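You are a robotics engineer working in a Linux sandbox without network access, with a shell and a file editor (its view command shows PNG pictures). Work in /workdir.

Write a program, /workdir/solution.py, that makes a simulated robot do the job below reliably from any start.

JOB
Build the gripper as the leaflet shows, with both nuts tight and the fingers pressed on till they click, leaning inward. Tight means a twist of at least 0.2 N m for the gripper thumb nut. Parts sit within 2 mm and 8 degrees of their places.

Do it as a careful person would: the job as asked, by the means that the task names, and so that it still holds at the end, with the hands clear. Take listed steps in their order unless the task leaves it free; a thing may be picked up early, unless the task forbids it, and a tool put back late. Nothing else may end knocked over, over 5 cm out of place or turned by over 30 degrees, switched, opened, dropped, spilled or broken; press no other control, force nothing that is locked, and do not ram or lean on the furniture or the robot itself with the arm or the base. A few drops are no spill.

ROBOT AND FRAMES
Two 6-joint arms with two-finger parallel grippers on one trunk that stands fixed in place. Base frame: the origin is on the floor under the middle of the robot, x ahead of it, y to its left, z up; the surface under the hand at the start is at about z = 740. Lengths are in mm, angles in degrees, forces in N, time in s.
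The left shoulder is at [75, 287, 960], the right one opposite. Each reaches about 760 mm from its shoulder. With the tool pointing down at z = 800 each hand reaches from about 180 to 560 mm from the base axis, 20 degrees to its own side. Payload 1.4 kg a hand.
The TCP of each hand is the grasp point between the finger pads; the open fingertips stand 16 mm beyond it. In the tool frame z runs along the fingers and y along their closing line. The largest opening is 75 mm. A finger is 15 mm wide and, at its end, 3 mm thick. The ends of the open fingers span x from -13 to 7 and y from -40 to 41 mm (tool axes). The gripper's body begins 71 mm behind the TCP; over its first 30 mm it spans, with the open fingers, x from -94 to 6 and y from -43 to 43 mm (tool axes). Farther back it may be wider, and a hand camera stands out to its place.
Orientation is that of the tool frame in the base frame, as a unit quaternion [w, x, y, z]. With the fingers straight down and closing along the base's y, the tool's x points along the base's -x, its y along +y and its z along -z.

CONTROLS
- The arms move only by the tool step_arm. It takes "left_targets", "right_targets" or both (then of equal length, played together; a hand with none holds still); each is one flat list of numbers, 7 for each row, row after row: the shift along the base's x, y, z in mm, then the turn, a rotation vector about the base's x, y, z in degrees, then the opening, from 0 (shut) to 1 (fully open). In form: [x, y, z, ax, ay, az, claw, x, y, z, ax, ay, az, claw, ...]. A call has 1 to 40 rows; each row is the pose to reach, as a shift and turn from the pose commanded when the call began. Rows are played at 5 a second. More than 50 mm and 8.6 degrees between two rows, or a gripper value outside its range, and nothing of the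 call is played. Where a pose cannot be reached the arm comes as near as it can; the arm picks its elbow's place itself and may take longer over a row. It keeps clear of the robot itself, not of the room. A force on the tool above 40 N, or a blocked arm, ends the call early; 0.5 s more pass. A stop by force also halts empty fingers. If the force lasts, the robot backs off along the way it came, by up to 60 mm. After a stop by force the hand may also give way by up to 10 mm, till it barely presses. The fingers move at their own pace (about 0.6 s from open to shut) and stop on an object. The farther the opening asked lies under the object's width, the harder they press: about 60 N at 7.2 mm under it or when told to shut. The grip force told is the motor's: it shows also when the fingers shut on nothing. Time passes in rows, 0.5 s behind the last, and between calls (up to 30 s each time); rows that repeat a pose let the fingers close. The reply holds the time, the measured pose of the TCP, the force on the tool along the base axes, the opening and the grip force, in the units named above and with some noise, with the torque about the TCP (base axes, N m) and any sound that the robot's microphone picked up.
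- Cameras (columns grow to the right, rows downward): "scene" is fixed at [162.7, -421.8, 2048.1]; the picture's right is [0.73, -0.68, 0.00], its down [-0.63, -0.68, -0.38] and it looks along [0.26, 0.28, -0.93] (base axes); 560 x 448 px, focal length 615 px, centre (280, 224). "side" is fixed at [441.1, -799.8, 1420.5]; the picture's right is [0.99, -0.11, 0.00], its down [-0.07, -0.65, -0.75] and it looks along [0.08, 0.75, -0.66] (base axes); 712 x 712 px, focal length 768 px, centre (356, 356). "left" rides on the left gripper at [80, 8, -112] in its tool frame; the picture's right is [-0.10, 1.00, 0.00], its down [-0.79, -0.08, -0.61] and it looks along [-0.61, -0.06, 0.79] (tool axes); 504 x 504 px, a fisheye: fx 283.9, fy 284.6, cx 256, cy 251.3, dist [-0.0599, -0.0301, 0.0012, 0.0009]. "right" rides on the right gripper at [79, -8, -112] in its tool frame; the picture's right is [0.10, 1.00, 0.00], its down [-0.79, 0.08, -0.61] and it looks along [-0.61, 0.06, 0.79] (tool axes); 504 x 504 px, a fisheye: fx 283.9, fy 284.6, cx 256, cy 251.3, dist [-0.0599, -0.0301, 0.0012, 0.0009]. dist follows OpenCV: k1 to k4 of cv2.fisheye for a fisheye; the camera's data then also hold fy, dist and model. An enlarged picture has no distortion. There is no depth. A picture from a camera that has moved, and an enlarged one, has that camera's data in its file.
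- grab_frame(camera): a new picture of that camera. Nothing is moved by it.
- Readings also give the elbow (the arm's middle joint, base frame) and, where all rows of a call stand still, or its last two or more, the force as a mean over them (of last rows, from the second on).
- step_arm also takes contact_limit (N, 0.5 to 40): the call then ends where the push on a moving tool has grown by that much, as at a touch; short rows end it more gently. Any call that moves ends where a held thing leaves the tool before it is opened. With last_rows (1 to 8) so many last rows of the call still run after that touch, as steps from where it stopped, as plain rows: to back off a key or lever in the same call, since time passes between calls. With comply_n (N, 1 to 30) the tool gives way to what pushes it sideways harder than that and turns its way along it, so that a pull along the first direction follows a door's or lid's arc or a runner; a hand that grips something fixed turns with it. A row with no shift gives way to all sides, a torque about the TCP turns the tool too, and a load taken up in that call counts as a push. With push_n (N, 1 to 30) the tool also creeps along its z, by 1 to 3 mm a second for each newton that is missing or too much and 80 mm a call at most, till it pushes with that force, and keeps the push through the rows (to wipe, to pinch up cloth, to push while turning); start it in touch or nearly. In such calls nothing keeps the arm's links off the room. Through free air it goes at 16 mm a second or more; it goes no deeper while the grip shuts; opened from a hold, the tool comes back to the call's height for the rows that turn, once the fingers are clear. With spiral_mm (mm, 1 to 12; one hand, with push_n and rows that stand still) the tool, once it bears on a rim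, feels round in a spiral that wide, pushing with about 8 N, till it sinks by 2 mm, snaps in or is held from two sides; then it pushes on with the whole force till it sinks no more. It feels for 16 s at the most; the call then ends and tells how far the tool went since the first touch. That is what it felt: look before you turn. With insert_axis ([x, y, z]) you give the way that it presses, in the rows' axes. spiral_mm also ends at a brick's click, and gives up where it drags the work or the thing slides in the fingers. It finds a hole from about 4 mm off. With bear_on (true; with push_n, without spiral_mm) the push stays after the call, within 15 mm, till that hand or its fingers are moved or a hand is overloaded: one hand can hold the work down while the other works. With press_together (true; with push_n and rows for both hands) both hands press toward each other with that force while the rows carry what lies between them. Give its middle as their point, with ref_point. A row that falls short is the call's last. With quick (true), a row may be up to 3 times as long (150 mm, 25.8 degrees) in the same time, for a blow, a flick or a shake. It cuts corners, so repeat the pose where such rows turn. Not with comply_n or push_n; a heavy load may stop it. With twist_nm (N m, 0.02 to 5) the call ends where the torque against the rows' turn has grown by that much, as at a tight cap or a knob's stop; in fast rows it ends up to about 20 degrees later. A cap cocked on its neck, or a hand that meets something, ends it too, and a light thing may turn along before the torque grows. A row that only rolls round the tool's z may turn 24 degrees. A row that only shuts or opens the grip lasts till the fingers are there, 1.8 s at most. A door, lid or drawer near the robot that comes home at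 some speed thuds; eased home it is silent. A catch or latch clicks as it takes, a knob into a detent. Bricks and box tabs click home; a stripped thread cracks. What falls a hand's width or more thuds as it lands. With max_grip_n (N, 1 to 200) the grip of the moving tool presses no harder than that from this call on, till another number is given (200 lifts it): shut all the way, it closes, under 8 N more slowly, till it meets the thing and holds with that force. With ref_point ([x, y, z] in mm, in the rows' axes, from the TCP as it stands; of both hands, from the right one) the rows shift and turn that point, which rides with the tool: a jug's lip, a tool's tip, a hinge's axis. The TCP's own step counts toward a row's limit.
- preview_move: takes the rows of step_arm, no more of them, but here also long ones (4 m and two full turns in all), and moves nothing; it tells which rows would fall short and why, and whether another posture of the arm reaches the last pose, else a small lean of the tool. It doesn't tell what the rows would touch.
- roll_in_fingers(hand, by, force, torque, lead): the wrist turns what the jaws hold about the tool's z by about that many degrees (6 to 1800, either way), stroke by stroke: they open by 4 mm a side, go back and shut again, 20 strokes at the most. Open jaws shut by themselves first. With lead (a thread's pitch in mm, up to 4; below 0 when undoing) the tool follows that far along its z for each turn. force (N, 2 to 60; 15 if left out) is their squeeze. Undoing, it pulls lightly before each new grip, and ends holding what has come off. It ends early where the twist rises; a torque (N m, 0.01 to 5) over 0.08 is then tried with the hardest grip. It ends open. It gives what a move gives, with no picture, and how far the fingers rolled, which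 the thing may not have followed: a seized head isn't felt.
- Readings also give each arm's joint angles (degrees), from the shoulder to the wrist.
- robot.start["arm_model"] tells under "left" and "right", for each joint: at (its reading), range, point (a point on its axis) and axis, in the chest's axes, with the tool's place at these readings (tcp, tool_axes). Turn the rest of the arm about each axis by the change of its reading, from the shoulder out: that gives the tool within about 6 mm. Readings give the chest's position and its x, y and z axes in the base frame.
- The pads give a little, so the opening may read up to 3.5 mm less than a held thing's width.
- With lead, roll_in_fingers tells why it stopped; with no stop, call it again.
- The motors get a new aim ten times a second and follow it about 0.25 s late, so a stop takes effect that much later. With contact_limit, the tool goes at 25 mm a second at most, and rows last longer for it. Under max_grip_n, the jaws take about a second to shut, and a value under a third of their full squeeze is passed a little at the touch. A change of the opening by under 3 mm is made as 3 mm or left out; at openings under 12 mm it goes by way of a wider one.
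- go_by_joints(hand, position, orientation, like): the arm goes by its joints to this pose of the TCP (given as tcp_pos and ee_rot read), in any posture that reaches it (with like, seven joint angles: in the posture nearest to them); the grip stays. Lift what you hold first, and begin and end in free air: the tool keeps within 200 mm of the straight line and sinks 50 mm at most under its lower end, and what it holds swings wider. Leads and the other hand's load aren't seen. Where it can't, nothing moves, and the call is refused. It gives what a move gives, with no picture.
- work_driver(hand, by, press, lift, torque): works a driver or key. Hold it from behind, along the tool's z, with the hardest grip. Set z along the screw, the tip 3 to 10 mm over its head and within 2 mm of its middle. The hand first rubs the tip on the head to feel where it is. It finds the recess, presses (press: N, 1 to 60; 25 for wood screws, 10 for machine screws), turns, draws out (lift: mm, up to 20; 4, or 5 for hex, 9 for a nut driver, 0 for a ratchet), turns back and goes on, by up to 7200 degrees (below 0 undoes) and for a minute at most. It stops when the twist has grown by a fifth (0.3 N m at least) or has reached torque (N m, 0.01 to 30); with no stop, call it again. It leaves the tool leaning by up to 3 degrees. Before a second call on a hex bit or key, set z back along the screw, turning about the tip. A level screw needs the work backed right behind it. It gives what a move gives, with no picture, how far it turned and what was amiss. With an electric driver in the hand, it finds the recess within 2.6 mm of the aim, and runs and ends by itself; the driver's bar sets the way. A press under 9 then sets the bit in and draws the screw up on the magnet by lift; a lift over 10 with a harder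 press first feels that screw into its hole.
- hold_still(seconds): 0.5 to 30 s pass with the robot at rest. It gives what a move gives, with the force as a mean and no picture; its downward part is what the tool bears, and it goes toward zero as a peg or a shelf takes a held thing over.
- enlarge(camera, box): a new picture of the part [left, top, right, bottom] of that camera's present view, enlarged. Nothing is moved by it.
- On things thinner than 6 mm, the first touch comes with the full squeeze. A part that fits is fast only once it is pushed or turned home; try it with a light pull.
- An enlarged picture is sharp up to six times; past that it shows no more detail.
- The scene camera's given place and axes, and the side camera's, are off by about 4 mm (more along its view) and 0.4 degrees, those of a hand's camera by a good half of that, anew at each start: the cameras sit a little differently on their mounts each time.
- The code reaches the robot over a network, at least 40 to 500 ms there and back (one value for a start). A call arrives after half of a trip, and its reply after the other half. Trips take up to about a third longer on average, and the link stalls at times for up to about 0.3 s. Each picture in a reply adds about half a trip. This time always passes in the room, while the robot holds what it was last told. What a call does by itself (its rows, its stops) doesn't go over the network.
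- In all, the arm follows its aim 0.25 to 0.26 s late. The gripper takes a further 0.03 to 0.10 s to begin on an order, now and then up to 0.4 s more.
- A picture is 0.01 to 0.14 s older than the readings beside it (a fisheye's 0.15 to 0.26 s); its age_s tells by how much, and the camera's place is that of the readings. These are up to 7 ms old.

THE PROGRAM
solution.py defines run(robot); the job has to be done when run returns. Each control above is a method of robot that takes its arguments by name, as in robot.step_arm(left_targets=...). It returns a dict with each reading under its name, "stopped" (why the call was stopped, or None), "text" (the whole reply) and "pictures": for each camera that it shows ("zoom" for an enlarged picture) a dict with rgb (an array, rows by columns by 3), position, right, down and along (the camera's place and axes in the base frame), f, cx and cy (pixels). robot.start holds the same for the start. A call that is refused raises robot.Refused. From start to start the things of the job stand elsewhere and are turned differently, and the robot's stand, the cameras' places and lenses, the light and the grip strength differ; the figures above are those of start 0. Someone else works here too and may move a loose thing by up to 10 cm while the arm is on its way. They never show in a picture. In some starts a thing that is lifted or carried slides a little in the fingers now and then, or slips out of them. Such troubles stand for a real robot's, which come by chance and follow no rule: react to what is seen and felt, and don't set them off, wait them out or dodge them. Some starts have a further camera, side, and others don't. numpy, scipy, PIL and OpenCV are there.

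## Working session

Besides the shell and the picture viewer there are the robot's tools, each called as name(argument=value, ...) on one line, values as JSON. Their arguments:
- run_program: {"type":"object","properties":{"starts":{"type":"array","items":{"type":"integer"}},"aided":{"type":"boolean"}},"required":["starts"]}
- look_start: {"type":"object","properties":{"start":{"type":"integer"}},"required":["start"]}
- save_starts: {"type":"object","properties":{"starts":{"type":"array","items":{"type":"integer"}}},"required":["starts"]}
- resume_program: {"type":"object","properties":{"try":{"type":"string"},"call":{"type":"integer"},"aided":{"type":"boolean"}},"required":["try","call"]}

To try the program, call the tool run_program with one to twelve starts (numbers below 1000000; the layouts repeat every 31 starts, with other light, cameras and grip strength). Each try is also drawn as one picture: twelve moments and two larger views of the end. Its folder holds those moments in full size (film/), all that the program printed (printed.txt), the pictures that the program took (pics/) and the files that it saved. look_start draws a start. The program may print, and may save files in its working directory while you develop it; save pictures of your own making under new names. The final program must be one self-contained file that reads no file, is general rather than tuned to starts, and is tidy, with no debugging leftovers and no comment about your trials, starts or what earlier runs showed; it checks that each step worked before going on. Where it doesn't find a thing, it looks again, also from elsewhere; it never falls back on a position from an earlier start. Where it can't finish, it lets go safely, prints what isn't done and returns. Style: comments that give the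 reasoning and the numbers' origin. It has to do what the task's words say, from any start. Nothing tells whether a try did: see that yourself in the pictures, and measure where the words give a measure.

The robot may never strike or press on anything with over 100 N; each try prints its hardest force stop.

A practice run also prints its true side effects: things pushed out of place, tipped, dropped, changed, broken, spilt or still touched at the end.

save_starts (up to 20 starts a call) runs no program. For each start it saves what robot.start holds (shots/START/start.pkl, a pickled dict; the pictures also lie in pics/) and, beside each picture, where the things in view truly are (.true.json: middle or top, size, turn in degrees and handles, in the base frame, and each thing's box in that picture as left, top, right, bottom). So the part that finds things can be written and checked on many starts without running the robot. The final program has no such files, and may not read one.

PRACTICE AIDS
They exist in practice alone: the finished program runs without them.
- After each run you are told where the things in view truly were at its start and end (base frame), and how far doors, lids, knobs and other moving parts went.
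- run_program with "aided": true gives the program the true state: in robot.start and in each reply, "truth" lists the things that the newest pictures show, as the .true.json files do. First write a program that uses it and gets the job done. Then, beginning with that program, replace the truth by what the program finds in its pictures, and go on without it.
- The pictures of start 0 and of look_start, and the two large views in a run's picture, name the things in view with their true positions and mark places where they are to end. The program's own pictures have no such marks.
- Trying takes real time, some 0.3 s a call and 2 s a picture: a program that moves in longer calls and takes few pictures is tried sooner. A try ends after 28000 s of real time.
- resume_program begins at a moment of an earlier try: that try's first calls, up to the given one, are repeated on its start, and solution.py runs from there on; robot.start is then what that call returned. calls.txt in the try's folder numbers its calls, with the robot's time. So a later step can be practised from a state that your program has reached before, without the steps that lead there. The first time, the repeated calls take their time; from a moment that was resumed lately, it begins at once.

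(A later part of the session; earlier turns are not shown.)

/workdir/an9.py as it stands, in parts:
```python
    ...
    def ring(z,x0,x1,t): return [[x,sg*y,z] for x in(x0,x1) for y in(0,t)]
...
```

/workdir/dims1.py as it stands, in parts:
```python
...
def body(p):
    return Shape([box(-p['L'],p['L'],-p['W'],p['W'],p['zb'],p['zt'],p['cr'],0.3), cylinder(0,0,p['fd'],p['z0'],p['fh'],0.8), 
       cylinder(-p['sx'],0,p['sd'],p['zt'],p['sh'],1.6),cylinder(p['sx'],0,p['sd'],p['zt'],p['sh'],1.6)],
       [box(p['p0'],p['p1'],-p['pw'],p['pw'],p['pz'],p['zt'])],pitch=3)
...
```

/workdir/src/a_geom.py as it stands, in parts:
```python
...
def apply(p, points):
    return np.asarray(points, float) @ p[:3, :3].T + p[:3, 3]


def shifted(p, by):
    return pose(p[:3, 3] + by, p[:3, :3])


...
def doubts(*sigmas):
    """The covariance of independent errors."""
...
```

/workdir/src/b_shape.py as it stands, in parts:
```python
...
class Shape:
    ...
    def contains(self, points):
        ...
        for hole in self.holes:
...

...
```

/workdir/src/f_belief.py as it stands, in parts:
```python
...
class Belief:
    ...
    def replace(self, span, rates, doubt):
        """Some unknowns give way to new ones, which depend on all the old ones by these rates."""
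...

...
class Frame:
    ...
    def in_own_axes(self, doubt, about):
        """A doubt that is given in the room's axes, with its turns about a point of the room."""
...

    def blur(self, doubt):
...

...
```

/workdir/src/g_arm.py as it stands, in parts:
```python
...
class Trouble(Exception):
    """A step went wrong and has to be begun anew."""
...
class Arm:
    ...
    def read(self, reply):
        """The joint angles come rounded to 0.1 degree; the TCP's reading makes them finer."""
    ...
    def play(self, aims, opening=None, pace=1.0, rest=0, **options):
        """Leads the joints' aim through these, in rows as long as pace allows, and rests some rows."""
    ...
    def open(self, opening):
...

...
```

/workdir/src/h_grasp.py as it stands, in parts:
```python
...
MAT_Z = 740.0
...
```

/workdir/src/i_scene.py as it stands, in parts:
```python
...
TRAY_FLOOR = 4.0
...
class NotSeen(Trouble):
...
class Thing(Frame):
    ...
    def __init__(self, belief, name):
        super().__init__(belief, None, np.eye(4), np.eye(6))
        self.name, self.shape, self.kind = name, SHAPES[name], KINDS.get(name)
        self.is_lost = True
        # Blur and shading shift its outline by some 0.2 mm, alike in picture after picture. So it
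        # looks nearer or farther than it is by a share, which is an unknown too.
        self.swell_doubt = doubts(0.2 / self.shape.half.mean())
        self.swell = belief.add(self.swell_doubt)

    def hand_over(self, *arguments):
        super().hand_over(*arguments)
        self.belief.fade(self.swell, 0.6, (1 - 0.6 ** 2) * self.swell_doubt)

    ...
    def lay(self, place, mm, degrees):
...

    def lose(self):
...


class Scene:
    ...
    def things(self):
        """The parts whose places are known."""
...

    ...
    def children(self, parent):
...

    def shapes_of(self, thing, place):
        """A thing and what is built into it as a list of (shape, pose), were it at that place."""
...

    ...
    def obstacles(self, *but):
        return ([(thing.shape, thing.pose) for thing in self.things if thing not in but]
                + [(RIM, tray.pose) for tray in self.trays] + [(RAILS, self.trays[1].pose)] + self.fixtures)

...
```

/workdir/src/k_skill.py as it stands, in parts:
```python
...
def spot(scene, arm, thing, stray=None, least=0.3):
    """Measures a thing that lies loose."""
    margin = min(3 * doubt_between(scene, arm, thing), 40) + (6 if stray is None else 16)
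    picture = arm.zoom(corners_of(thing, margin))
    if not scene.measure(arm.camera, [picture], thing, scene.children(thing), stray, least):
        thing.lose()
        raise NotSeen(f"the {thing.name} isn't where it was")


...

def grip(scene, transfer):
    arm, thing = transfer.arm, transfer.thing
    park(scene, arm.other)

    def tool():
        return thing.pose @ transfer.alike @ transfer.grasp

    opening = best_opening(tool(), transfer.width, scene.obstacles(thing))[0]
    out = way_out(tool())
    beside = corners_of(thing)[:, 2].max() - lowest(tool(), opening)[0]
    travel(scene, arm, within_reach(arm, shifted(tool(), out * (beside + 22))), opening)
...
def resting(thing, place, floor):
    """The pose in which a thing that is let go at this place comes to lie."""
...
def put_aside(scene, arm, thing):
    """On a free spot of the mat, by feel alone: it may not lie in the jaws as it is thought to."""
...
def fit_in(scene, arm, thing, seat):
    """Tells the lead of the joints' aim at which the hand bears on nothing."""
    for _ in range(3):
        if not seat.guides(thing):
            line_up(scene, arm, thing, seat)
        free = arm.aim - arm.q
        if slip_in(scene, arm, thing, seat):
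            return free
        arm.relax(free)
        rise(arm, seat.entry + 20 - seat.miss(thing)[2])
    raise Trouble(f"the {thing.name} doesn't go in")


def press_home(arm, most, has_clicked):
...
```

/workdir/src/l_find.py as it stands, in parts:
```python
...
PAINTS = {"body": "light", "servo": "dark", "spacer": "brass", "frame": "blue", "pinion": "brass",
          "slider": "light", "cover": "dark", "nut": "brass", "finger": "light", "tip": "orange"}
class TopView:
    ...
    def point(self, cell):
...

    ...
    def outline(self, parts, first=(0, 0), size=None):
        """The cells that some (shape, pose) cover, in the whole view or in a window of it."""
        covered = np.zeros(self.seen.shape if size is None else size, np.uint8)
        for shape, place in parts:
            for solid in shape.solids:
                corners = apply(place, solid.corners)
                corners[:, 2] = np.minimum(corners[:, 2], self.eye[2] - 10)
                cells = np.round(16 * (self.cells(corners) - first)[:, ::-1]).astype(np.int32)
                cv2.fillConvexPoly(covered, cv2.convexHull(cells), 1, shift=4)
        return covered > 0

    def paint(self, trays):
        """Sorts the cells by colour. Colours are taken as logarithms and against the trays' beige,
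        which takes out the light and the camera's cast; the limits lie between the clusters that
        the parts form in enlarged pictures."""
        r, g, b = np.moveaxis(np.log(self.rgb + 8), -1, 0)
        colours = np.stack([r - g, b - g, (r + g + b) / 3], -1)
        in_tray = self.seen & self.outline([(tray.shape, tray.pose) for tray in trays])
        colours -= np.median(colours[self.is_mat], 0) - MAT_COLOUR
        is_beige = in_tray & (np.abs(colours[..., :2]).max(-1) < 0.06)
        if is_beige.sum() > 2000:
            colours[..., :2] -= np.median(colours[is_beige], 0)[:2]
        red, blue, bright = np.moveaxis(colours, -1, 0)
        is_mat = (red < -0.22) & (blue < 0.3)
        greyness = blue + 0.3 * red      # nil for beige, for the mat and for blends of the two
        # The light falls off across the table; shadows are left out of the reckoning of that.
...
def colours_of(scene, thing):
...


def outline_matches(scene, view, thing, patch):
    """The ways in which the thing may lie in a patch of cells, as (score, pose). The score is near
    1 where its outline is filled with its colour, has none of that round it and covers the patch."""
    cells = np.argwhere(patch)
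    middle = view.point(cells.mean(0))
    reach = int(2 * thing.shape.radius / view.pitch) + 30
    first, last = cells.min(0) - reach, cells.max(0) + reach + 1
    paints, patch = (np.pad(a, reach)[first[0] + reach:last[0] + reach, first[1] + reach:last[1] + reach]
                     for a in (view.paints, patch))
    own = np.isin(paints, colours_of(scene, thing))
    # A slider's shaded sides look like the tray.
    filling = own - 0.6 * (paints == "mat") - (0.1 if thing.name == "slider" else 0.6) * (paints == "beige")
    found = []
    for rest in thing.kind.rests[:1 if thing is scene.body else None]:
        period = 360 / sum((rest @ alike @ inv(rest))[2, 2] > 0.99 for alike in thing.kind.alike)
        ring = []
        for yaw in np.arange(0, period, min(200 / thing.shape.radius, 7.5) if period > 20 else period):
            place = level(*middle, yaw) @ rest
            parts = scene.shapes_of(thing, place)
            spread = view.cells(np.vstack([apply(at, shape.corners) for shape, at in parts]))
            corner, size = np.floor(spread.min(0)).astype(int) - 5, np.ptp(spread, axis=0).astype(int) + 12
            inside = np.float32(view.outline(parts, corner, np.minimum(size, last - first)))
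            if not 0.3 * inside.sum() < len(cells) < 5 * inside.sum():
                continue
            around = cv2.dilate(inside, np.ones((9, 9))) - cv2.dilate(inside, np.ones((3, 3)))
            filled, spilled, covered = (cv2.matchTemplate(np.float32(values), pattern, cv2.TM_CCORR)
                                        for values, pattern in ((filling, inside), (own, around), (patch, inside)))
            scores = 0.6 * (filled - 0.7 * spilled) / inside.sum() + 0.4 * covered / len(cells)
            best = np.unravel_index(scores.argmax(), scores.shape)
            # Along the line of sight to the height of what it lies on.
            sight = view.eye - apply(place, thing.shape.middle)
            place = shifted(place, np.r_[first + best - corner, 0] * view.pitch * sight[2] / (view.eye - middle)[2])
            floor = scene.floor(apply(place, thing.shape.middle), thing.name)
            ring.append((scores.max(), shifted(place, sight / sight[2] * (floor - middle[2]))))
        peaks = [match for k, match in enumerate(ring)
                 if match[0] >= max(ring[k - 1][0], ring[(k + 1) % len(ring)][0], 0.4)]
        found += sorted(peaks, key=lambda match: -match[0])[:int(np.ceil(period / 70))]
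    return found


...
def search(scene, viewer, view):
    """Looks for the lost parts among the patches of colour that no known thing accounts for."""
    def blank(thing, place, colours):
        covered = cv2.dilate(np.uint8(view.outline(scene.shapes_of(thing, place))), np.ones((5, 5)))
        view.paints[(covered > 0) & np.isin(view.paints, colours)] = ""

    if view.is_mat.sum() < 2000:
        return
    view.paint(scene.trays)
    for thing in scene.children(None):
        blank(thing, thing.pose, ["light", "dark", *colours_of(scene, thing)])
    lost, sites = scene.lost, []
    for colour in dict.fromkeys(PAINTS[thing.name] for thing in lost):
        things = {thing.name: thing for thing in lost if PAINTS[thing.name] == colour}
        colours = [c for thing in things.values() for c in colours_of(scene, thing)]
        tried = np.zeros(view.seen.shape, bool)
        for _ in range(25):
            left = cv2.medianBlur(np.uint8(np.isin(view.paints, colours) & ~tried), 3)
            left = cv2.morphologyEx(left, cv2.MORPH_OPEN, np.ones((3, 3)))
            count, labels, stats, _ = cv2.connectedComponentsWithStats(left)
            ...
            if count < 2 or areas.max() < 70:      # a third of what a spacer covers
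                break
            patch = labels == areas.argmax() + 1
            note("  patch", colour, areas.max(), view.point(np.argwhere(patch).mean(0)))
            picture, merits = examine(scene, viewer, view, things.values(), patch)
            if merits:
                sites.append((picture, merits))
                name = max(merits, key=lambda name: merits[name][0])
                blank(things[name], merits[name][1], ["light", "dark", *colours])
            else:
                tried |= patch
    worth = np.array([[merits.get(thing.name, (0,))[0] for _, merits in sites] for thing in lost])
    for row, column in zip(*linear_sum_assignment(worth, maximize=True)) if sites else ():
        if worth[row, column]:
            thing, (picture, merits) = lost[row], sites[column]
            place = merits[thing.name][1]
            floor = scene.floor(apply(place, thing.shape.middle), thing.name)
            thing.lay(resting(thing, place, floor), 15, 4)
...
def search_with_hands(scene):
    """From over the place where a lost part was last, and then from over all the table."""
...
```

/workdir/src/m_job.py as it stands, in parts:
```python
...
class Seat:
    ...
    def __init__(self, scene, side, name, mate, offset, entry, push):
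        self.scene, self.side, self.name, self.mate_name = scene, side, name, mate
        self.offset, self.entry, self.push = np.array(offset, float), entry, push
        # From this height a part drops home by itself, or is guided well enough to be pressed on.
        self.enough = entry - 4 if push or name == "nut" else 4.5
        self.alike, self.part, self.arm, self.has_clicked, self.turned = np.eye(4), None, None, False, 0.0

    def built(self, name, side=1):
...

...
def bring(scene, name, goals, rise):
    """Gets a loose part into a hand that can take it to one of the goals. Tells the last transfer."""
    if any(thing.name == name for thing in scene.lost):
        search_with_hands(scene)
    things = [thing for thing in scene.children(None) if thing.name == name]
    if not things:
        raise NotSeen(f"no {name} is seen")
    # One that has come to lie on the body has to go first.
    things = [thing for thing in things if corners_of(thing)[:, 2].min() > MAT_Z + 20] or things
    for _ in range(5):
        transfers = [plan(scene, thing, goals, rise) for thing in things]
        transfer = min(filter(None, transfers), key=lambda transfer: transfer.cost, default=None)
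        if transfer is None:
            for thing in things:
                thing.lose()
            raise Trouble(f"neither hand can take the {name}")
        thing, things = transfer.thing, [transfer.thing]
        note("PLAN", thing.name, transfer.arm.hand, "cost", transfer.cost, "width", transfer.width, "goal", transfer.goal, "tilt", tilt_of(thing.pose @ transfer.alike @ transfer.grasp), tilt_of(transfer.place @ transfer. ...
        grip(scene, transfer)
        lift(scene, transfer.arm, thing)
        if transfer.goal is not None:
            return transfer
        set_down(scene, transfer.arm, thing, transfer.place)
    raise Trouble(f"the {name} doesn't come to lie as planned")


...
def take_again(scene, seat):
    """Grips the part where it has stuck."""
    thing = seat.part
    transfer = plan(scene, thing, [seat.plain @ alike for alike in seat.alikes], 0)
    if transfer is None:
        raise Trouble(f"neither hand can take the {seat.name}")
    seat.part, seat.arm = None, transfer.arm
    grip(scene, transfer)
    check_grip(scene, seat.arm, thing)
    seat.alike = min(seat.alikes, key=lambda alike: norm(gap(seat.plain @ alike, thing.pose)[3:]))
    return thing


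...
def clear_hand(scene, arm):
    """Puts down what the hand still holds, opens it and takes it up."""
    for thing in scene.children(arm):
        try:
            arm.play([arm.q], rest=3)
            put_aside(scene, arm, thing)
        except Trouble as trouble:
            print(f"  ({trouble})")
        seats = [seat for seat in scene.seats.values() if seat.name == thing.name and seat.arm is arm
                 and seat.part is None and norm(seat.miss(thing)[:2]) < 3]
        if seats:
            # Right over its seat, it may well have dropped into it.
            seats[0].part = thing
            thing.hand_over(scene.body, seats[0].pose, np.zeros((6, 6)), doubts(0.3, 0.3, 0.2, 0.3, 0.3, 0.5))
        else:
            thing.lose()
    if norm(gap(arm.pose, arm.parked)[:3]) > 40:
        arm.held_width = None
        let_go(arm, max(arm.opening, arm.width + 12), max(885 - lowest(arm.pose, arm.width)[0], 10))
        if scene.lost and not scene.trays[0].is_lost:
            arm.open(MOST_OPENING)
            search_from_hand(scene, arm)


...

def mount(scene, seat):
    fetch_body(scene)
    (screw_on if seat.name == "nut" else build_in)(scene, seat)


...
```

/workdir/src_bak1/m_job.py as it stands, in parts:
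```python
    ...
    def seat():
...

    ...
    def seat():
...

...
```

```bash
cd /workdir; cat > ed.py <<'E'
def sub(p,*pairs):
    p='/workdir/src/'+p; s=open(p).read()
    for a,b in zip(pairs[::2],pairs[1::2]):
        assert a in s,(p,a)
        s=s.replace(a,b)
    open(p,'w').write(s)
E
python - <<'E'
from ed import sub
sub('i_scene.py',
'''        self.is_lost = True


class Scene''','''        self.is_lost = True

    def distrust(self):
        """A loose thing is to be looked for anew; one that is built in can't have gone far."""
        if self.parent is None:
            self.lose()


class Scene''',
'''        return ([(thing.shape, thing.pose) for thing in self.things if thing not in but]
''','''        things = [thing for thing in self.kit if not thing.is_lost or thing is self.body]
        return ([(thing.shape, thing.pose) for thing in things if thing not in but]
''')
sub('k_skill.py',
'''        thing.lose()
        raise NotSeen(f"the {thing.name} isn't where''','''        thing.distrust()
        raise NotSeen(f"the {thing.name} isn't where''',
'''        thing.lose()
        raise Trouble(f"the jaws''','''        thing.distrust()
        raise Trouble(f"the jaws''')
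sub('m_job.py',
'''        self.enough = entry - 4 if push or name == "nut" else 4.5''','''        self.enough = entry - 4 if push else min(4.5, entry - 3)''',
'''    if any(thing.name == name for thing in scene.lost):
        search_with_hands(scene)
''','',
'''def mount(scene, seat):
''','''def mount(scene, seat):
    search_with_hands(scene)
''',
'''    seat.part, seat.arm = None, transfer.arm
    grip(scene, transfer)
''','''    grip(scene, transfer)
    seat.part, seat.arm = None, transfer.arm
''',
'''        try:
            arm.play([arm.q], rest=3)
            put_aside(scene, arm, thing)
        except Trouble as trouble:
            print(f"  ({trouble})")
''','''        for _ in range(3):
            try:
                arm.play([arm.aim], rest=3)
                put_aside(scene, arm, thing)
                break
            except Slipped:
                break
            except Trouble as trouble:
                print(f"  ({trouble})")
        arm.open(arm.held_width + 12 if arm.held_width else arm.opening)
''',
'''        arm.held_width = None
''','')
sub('l_find.py',
'''        """The cells that some (shape, pose) cover, in the whole view or in a window of it."""
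        covered = np.zeros(self.seen.shape if size is None else size, np.uint8)
        for shape, place in parts:
            for solid in shape.solids:
                corners = apply(place, solid.corners)
                corners[:, 2] = np.minimum(corners[:, 2], self.eye[2] - 10)
                cells = np.round(16 * (self.cells(corners) - first)[:, ::-1]).astype(np.int32)
                cv2.fillConvexPoly(covered, cv2.convexHull(cells), 1, shift=4)
        return covered > 0
''','''        """For each cell of the view, or of a window in it, which of some (shape, pose) covers it:
        the uppermost, counted from 1."""
        covered = np.zeros(self.seen.shape if size is None else size, np.uint8)
        solids = [(number, apply(place, solid.corners))
                  for number, (shape, place) in enumerate(parts, 1) for solid in shape.solids]
        for number, corners in sorted(solids, key=lambda solid: solid[1][:, 2].max()):
            cells = np.round(16 * (self.cells(corners) - first)[:, ::-1]).astype(np.int32)
            cv2.fillConvexPoly(covered, cv2.convexHull(cells), number, shift=4)
        return covered

    def blank(self, cells, colours):
        """Takes these colours out of some cells and out of their next neighbours."""
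        self.paints[(cv2.dilate(np.uint8(cells), np.ones((5, 5))) > 0) & np.isin(self.paints, colours)] = ""
''',
"self.seen & self.outline([(tray.shape, tray.pose) for tray in trays])","self.seen & (self.outline([(tray.shape, tray.pose) for tray in trays]) > 0)",
"np.float32(view.outline(parts, corner, np.minimum(size, last - first)))","np.float32(view.outline(parts, corner, np.minimum(size, last - first)) > 0)",
'''    def blank(thing, place, colours):
        covered = cv2.dilate(np.uint8(view.outline(scene.shapes_of(thing, place))), np.ones((5, 5)))
        view.paints[(covered > 0) & np.isin(view.paints, colours)] = ""

''','',
'''    for thing in scene.children(None):
        blank(thing, thing.pose, ["light", "dark", *colours_of(scene, thing)])
''','''    known = [thing for thing in scene.things if not (thing.parent is scene.body and scene.body.is_lost)]
    expected = np.array([""] + [PAINTS[thing.name] for thing in known])[
        view.outline([(thing.shape, thing.pose) for thing in known])]
    for colour in set(PAINTS.values()):
        view.blank(expected == colour, [colour])
''',
'''                blank(things[name], merits[name][1], ["light", "dark", *colours])
''','''                view.blank(view.outline(scene.shapes_of(things[name], merits[name][1])), ["light", "dark", *colours])
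''',
'''def outline_matches(scene, view, thing, patch):''','''def ground(scene, view, cell, name):
    """The point under a part whose middle shows in that cell: on the table, or on what is built."""
    far = view.point(cell)
    way = (view.eye - far) / (view.eye - far)[2]
    if not scene.body.is_lost:
        points = far + np.arange(90, 10, -0.5)[:, None] * way - 8 * Z
        hits = np.any([shape.contains(apply(inv(place), points))
                       for shape, place in scene.shapes_of(scene.body, scene.body.pose)], 0)
        if hits.any():
            return points[hits.argmax()]
    return far + way * (scene.floor(far + 8 * way, name) - far[2])


def outline_matches(scene, view, thing, patch):''',
"    middle = view.point(cells.mean(0))\n","    middle = ground(scene, view, cells.mean(0), thing.name)\n",
'''            # Along the line of sight to the height of what it lies on.
            sight = view.eye - apply(place, thing.shape.middle)
            place = shifted(place, np.r_[first + best - corner, 0] * view.pitch * sight[2] / (view.eye - middle)[2])
            floor = scene.floor(apply(place, thing.shape.middle), thing.name)
            ring.append((scores.max(), shifted(place, sight / sight[2] * (floor - middle[2]))))
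''','''            # The nearer a part is to the eye, the less it has to move for a cell.
            nearness = (view.eye - apply(place, thing.shape.middle))[2] / (view.eye[2] - MAT_Z - TRAY_FLOOR)
            ring.append((scores.max(), shifted(place, np.r_[first + best - corner, 0] * view.pitch * nearness)))
''',
'''            floor = scene.floor(apply(place, thing.shape.middle), thing.name)
            thing.lay(resting(thing, place, floor), 15, 4)
''','''            foot = apply(place, thing.shape.corners)[:, 2].min()
            is_raised = foot > MAT_Z + 16
            floor = foot if is_raised else scene.floor(apply(place, thing.shape.middle), thing.name)
            thing.lay(resting(thing, place, floor), 15, 4)
            thing.blur(is_raised * thing.in_own_axes(doubts(0, 0, 2, 4, 4, 0), place[:3, 3]))
''')
E
python t12.py 2 23 68; cat t4.py
```

```text
2 18s lost [] off [-1.52  1.53] bod 0/0 ser 1/0 spa 2/7 spa 3/5 fra 2/0 pin 2/0 sli 2/0 sli 1/0 cov 1/0 nut 1/6 nut 1/2 fin 1/0 fin 1/1 tip 1/0 tip 1/0
23 21s lost [] off [ 3.19 -3.58] bod 0/0 ser 1/0 spa 1/3 spa 1/0 fra 1/0 pin 1/0 sli 1/1 sli 1/0 cov 2/0 nut 2/3 nut 2/2 fin 1/0 fin 1/1 tip 2/0 tip 2/1
68 16s lost [] off [2.67 0.84] bod 0/0 ser 1/0 spa 2/6 spa 1/1 fra 1/0 pin 1/0 sli 1/0 sli 1/0 cov 2/0 nut 2/6 nut 2/7 fin 2/0 fin 1/0 tip 2/1 tip 1/0
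import sys; sys.path.insert(0,'src')
from j_plan import *
import pickle,json,time
from truth import *
np.set_printoptions(precision=0,suppress=True,linewidth=170)
class R: pass
SL=[('servo',[level(-10,0,16)],24),('spacer',[level(66,0,40)],48),('spacer',[level(-66,0,40)],48),('frame',[level(0,0,52)],37),('pinion',[level(0,0,58)],11),('slider',[level(26,0,58)],11),('slider',[level(-26,0,58,180)],11),('cover',[level(0,0,68.6)],20),('nut',[level(66,0,74.6)],14),('nut',[level(-66,0,74.6)],14),('finger',[level(26,0,76)],13),('finger',[level(-26,0,76,180)],13),('tip',[level(18,0,112)],21),('tip',[level(-18,0,112)],21)]
for s in map(int,sys.argv[1:]):
    r=R(); r.start=pickle.load(open('shots/%d/start.pkl'%s,'rb')); sc=Scene(r)
    fill(sc,all_truth(s)); body=[t for t in sc.things if t.name=='body'][0]; out=[]; t0=time.time()
    def do(th,goals,rise):
        txt=th.name[:4]+':'
        for k in range(4):
            m=plan(sc,th,goals,rise)
            if m is None: txt+='NONE'; th.lay(goals[0],1,1); break
            tl=th.pose@m.alike@m.grasp
            txt+='%s%.0f(w%.0f t%.0f>%.0f)'%(m.arm.hand[0],m.cost,m.width,tilt_of(tl),tilt_of(m.place@m.grasp))
            p=m.place
            if m.goal is None:
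                rest=max(th.kind.rests,key=lambda r:((r@th.kind.alike)[:,2,:3]@p[2,:3]).max()); ups=(rest@th.kind.alike)[:,2,:3]; up=ups[(ups@p[2,:3]).argmax()]
                fix=Rotation.align_vectors([Z],[p[:3,:3]@up])[0].as_matrix(); p=pose(p[:3,3],fix@p[:3,:3]); p[2,3]+=740-apply(p,th.shape.corners)[:,2].min()
            th.lay(p,1,1)
            if m.goal is not None: break
        out.append(txt)
    do(body,[level(320,0,740,y) for y in(90,270)],10); out.append('yaw %.0f'%yaw_of(body.pose))
    for name,goals,rise in SL:
        th=[t for t in sc.things if t.name==name and t.parent is None][0]
        do(th,[body.pose@g@a for g in goals for a in th.kind.alike if a[2,2]>0],rise); th.put(body,inv(body.pose)@th.pose,np.eye(6))
    print(s,'%.0fs'%(time.time()-t0),' '.join(out))
```

```bash
cd /workdir; ls; wc src/*.py; cat dev.py; cat lg.sh lv.sh ov.sh; cat solution.py
```

```text
__pycache__
an1.py
an10.py
an11.py
an2.py
an3.py
an4.py
an5.py
an6.py
an7.py
an8.py
an9.py
cal11.pkl
cal38.pkl
cols.pkl
dev.py
devarm.py
dimfit.py
dims1.py
dims2.py
dims3.py
dims4.py
dims5.py
dims6.py
ed.py
fl.py
jl.py
jp.py
kin0.py
lg.sh
log.txt
lv.sh
mont.py
o1.txt
o2.txt
ov.sh
pics
rect_leaf.py
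runs
shots
solution.py
src
src_bak1
start0
t1.py
t10.py
t11.py
t12.py
t2.py
t3.py
t4.py
t5.py
t6.py
t7.py
t8.py
t9.py
truth.py
vz.py
vz2.py
   104    342   2701 src/a_geom.py
   190   1192   9604 src/b_shape.py
   231   1646  13130 src/c_view.py
    93    683   4571 src/d_parts.py
    79    499   4250 src/e_kin.py
    86    468   3879 src/f_belief.py
   317   2038  16060 src/g_arm.py
    99    796   5785 src/h_grasp.py
   156   1025   8112 src/i_scene.py
   195   1386  10057 src/j_plan.py
   271   1448  11916 src/k_skill.py
   289   1986  16743 src/l_find.py
   453   2449  20029 src/m_job.py
  2563  15958 126837 total
"""Development harness: logging, overlays, checkpoints."""
import sys, os, time, pickle, traceback
os.environ.setdefault('OMP_NUM_THREADS','1'); os.environ.setdefault('OPENBLAS_NUM_THREADS','1')
sys.path.insert(0,'/workdir/src'); sys.path.insert(0,'/workdir')
import importlib, glob
MODS=[importlib.import_module(os.path.basename(f)[:-3]) for f in sorted(glob.glob('/workdir/src/[a-z]_*.py'))]
globals().update({k:v for k,v in vars(MODS[-1]).items() if not k.startswith('__')})
import truth as TR
cv2.setNumThreads(1)
np.set_printoptions(precision=2,suppress=True,linewidth=200)
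STATE={'calls':0,'t0':time.time(),'pic':0,'time':0,'truth':None,'log':None}
def fmt(w):
    if isinstance(w,(float,np.floating)): return '%.2f'%w
    if isinstance(w,np.ndarray): return '['+' '.join('%.2f'%v for v in w.ravel())+']'
    return str(w)
def note(*words):
    if STATE['log'] is None: STATE['log']=open('log.txt','a')
    STATE['log'].write('%d t%.0f r%.0f '%(STATE['calls'],STATE['time'],time.time()-STATE['t0'])+' '.join(map(fmt,words))+'\n'); STATE['log'].flush()
for m in MODS: m.note=note
class Proxy:
    def __init__(s,robot): s.__dict__['robot']=robot; s.__dict__['start']=robot.start; s.__dict__['Refused']=robot.Refused
    def __getattr__(s,name):
        f=getattr(s.robot,name)
        def call(**k):
            r=f(**k); STATE['calls']+=1; STATE['time']=r.get('time_s',STATE['time'])
            if r.get('truth'): STATE['truth']=r['truth']
            if name in('step_arm','hold_still'):
                for line in r['text'].split('\n'):
                    if not line.startswith(('left_','right_','chest','time_s','stopped','left joints allow','right joints allow')) and line.strip(): note('  TEXT',line[:260])
            if r.get('stopped'): note('  STOP',r['stopped'])
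            return r
        return call
def overlay(picture,where,parts,screens,name,label=''):
    im=cv2.cvtColor(picture.rgb,cv2.COLOR_RGB2BGR).copy(); e=Edges(picture,where,parts,screens)
    if len(e):
        px,_=e.project(where); sure=e.match(where,1.3)[2]
        for p,s in zip(px,sure): cv2.circle(im,tuple(int(round(v*4)) for v in p),4,(0,255,0) if s>0.3 else (255,0,255),-1,cv2.LINE_AA,2)
    cv2.putText(im,label,(4,im.shape[0]-8),0,0.6,(0,255,255),2)
    os.makedirs('ov',exist_ok=True); cv2.imwrite('ov/%s.jpg'%name,im)
_measure=Scene.measure
def measure(self,camera,pictures,thing,company=(),stray=None,*a,**k):
    before=inv(camera.pose)@thing.pose@pose(thing.shape.middle); t=time.process_time()
    fit=_measure(self,camera,pictures,thing,company,stray,*a,**k)
    after=inv(camera.pose)@thing.pose@pose(thing.shape.middle); STATE['pic']+=1; seems=self.relation(camera,thing)[0]
    R=camera.pose[:3,:3]; g=gap(before,after); g=np.r_[R@g[:3],R@g[3:]]
    rates=self.relation(camera,thing)[1]; Rt=thing.pose[:3,:3]; sd=np.sqrt(np.diag(Rt@rates[:3]@self.belief.cov@rates[:3].T@Rt.T))
    note('  m%d'%STATE['pic'],thing.name,'+%d'%len(company),'held' if isinstance(thing.parent,Arm) else '', 'q %.2f n %d'%(fit.quality,fit.count) if fit else 'NONE','d',g,'sd',sd,'sw %.1f%%'%(100*self.belief.mean[thing.swell][0]),'cpu %.1f'%(time.process_time()-t))
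    to=inv(camera.pose); parts=[(t.shape,inv(after)@to@t.pose) for t in (thing,*company)]
    screens=[(t.shape,to@t.pose) for t in self.things if t is not thing and t not in company]
    if isinstance(camera.parent,Arm): screens+=[(s,to@p) for s,p in hand_shapes(camera.parent.pose,camera.parent.width)[:-1]]
    overlay(pictures[0],seems,parts,[(sh,seems@inv(after)@p) for sh,p in screens],'%04d'%STATE['pic'],'%d %s %s'%(STATE['pic'],thing.name,'%.2f'%fit.quality if fit else 'NONE'))
    return fit
Scene.measure=measure
_play=Arm.play
def play(self,*a,**k):
    p0=self.pose; aim0=self.chain.forward(self.aim)
    try: return _play(self,*a,**k)
    finally:
        with open('joints.txt','a') as f: f.write('%d %d %.2f '%(STATE['calls'],self.side,STATE['time'])+' '.join('%.3f'%v for v in (*self.q,*self.aim,*self.reply[self.hand+'_wrist_force'],*self.reply[self.hand+'_wrist_torque']))+'\n')
        if STATE.get('verbose',True):
            p=self.pose; note('    ',self.hand[0],'at',p[:3,3],'moved',gap(p0,p),'aim+',gap(aim0,self.chain.forward(self.aim))[:3],'lead',gap(self.chain.forward(self.q),self.chain.forward(self.aim))[:3],'w %.1f'%self.width,'F',np.array(self.reply[self.hand+'_wrist_force']),'T',np.array(self.reply[self.hand+'_wrist_torque']))
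Arm.play=play
class Pick(pickle.Pickler):
    def persistent_id(s,o):
        if isinstance(o,Proxy): return 'robot'
        if isinstance(o,Kind): return 'kind:'+o.name
        if isinstance(o,Shape):
            for n,sh in SHAPES.items():
                if sh is o: return 'shape:'+n
def checkpoint(obj,label=''):
    os.makedirs('ck',exist_ok=True)
    with open('ck/%05d.pkl'%STATE['calls'],'wb') as f: Pick(f).dump((obj,{k:STATE[k] for k in('calls','pic','time')}))
    note('CHECKPOINT',STATE['calls'],label)
def restore(robot,run,call):
    class Un(pickle.Unpickler):
        def persistent_load(s,p):
            return robot if p=='robot' else KINDS[p[5:]] if p.startswith('kind:') else SHAPES[p[6:]]
    obj,st=Un(open('/workdir/runs/%s/ck/%05d.pkl'%(run,call),'rb')).load(); STATE.update(st); return obj
def layout_of(robot):
    """Which of the saved layouts this start is (by the arms' start poses)."""
    best=[]
    for t in robot.start['truth']:
        if t['name']=='gripper body': c=np.array(t['centre'])
    for s in range(31):
        b=[t for t in TR.all_truth(s) if t['name']=='gripper body'][0]; best.append(norm(np.array(b['centre'])-c)+abs(wrap(b['yaw']-[t for t in robot.start['truth'] if t['name']=='gripper body'][0]['yaw'])))
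    return int(np.argmin(best))
def true_gap(thing):
    """Nearest true thing of that name against the belief."""
    best=None
    for t in STATE['truth'] or []:
        if TR.NAMES.get(t['name'])==thing.name:
            d=norm(np.array(t['centre'])-apply(thing.pose,thing.shape.middle))
            if best is None or d<best[0]: best=(d,t)
    if best: note('  TRUTH',thing.name,best[1]['centre'],'yaw',best[1]['yaw'],'tilt',best[1]['tilt'],'z',best[1]['foot_top_z'],'belief',apply(thing.pose,thing.shape.middle),'yaw',yaw_of(thing.pose),'tilt',angle_between(thing.pose[:3,2],Z))
def mark(scene,label): checkpoint(scene,label)
for m in MODS: m.mark=mark
def aided_scene(robot):
    sc=Scene(robot); s=layout_of(robot); note('layout',s)
    TR.fill(sc,TR.all_truth(s),0.6,1.0); return sc
def named(sc,name,parent=False): return [t for t in sc.things if t.name==name and (parent is False or t.parent is parent)]
def guarded(f):
    def run(robot):
        try: f(Proxy(robot))
        except Exception as e:
            note('EXC',traceback.format_exc()); print(repr(e)[:200])
        note('END'); print('calls',STATE['calls'],'real %.0f'%(time.time()-STATE['t0']),'cpu %.0f'%time.process_time())
    return run
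#!/bin/bash
# usage: lg.sh run [from_call to_call] ; without moves
grep -v '^[0-9]* t[0-9]* r[0-9]*      [lr] at' runs/$1/log.txt | awk -v a=${2:-0} -v b=${3:-999999} '($1>=a && $1<=b) || $1 !~ /^[0-9]+$/' | sed 's/ cpu [0-9.]*//; s/  */ /g'
#!/bin/bash
awk -v a=${2:-0} -v b=${3:-999999} '($1>=a && $1<=b)' runs/$1/log.txt | sed 's/ cpu [0-9.]*//; s/  */ /g; s/ T \[.*//; s/\(\.[0-9]\)[0-9]/\1/g; s/ t[0-9]* r[0-9]*//'
#!/bin/bash
# usage: ov.sh run cols scale n1 n2 ...
r=$1; c=$2; s=$3; shift 3; f=""; for n in "$@"; do f="$f runs/$r/ov/$(printf %04d $n).jpg"; done
python - $c $s $f <<'P'
import sys,cv2; sys.path.insert(0,'/workdir')
from mont import montage
ims=[cv2.resize(cv2.imread(f),(600,600),interpolation=cv2.INTER_AREA) for f in sys.argv[3:]]
montage(ims,int(sys.argv[1]),'/workdir/pics/m.png',float(sys.argv[2]))
P
import sys; sys.path.insert(0,'/workdir')
from dev import *
@guarded
def run(robot):
    sc=Scene(robot); o=sc.onlookers[0]; g=guess_trays(o,o.lens); y0=(g[0][1,3]+g[1][1,3])/2
    for p in g: sc.add('tray',p,5,2)
    for arm in sc.arms:
        arm.set_park(np.clip(arm.side*y0+450-287,40,175)); park(sc,arm)
    out={'wide':o.shoot(),'tiles':[],'zooms':[],'hand':[],'trays':g,'layout':layout_of(robot)}
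    s=o.lens.size/3
    for i,j in product(range(3),repeat=2): out['tiles'].append(o.shoot(np.r_[s*[i,j],s*[i+1,j+1]]))
    TR.fill(sc,TR.all_truth(out['layout']))
    for t in sc.things: out['zooms'].append(o.zoom(corners_of(t,35)))
    for arm,tray in zip(sc.arms,g):
        travel(sc,arm,pose((430,0.8*tray[1,3],930),rot(Y*170))); out['hand'].append(arm.shoot()); park(sc,arm)
    out['start']={k:v for k,v in robot.start.items()}
    pickle.dump(out,open('data.pkl','wb'))
```

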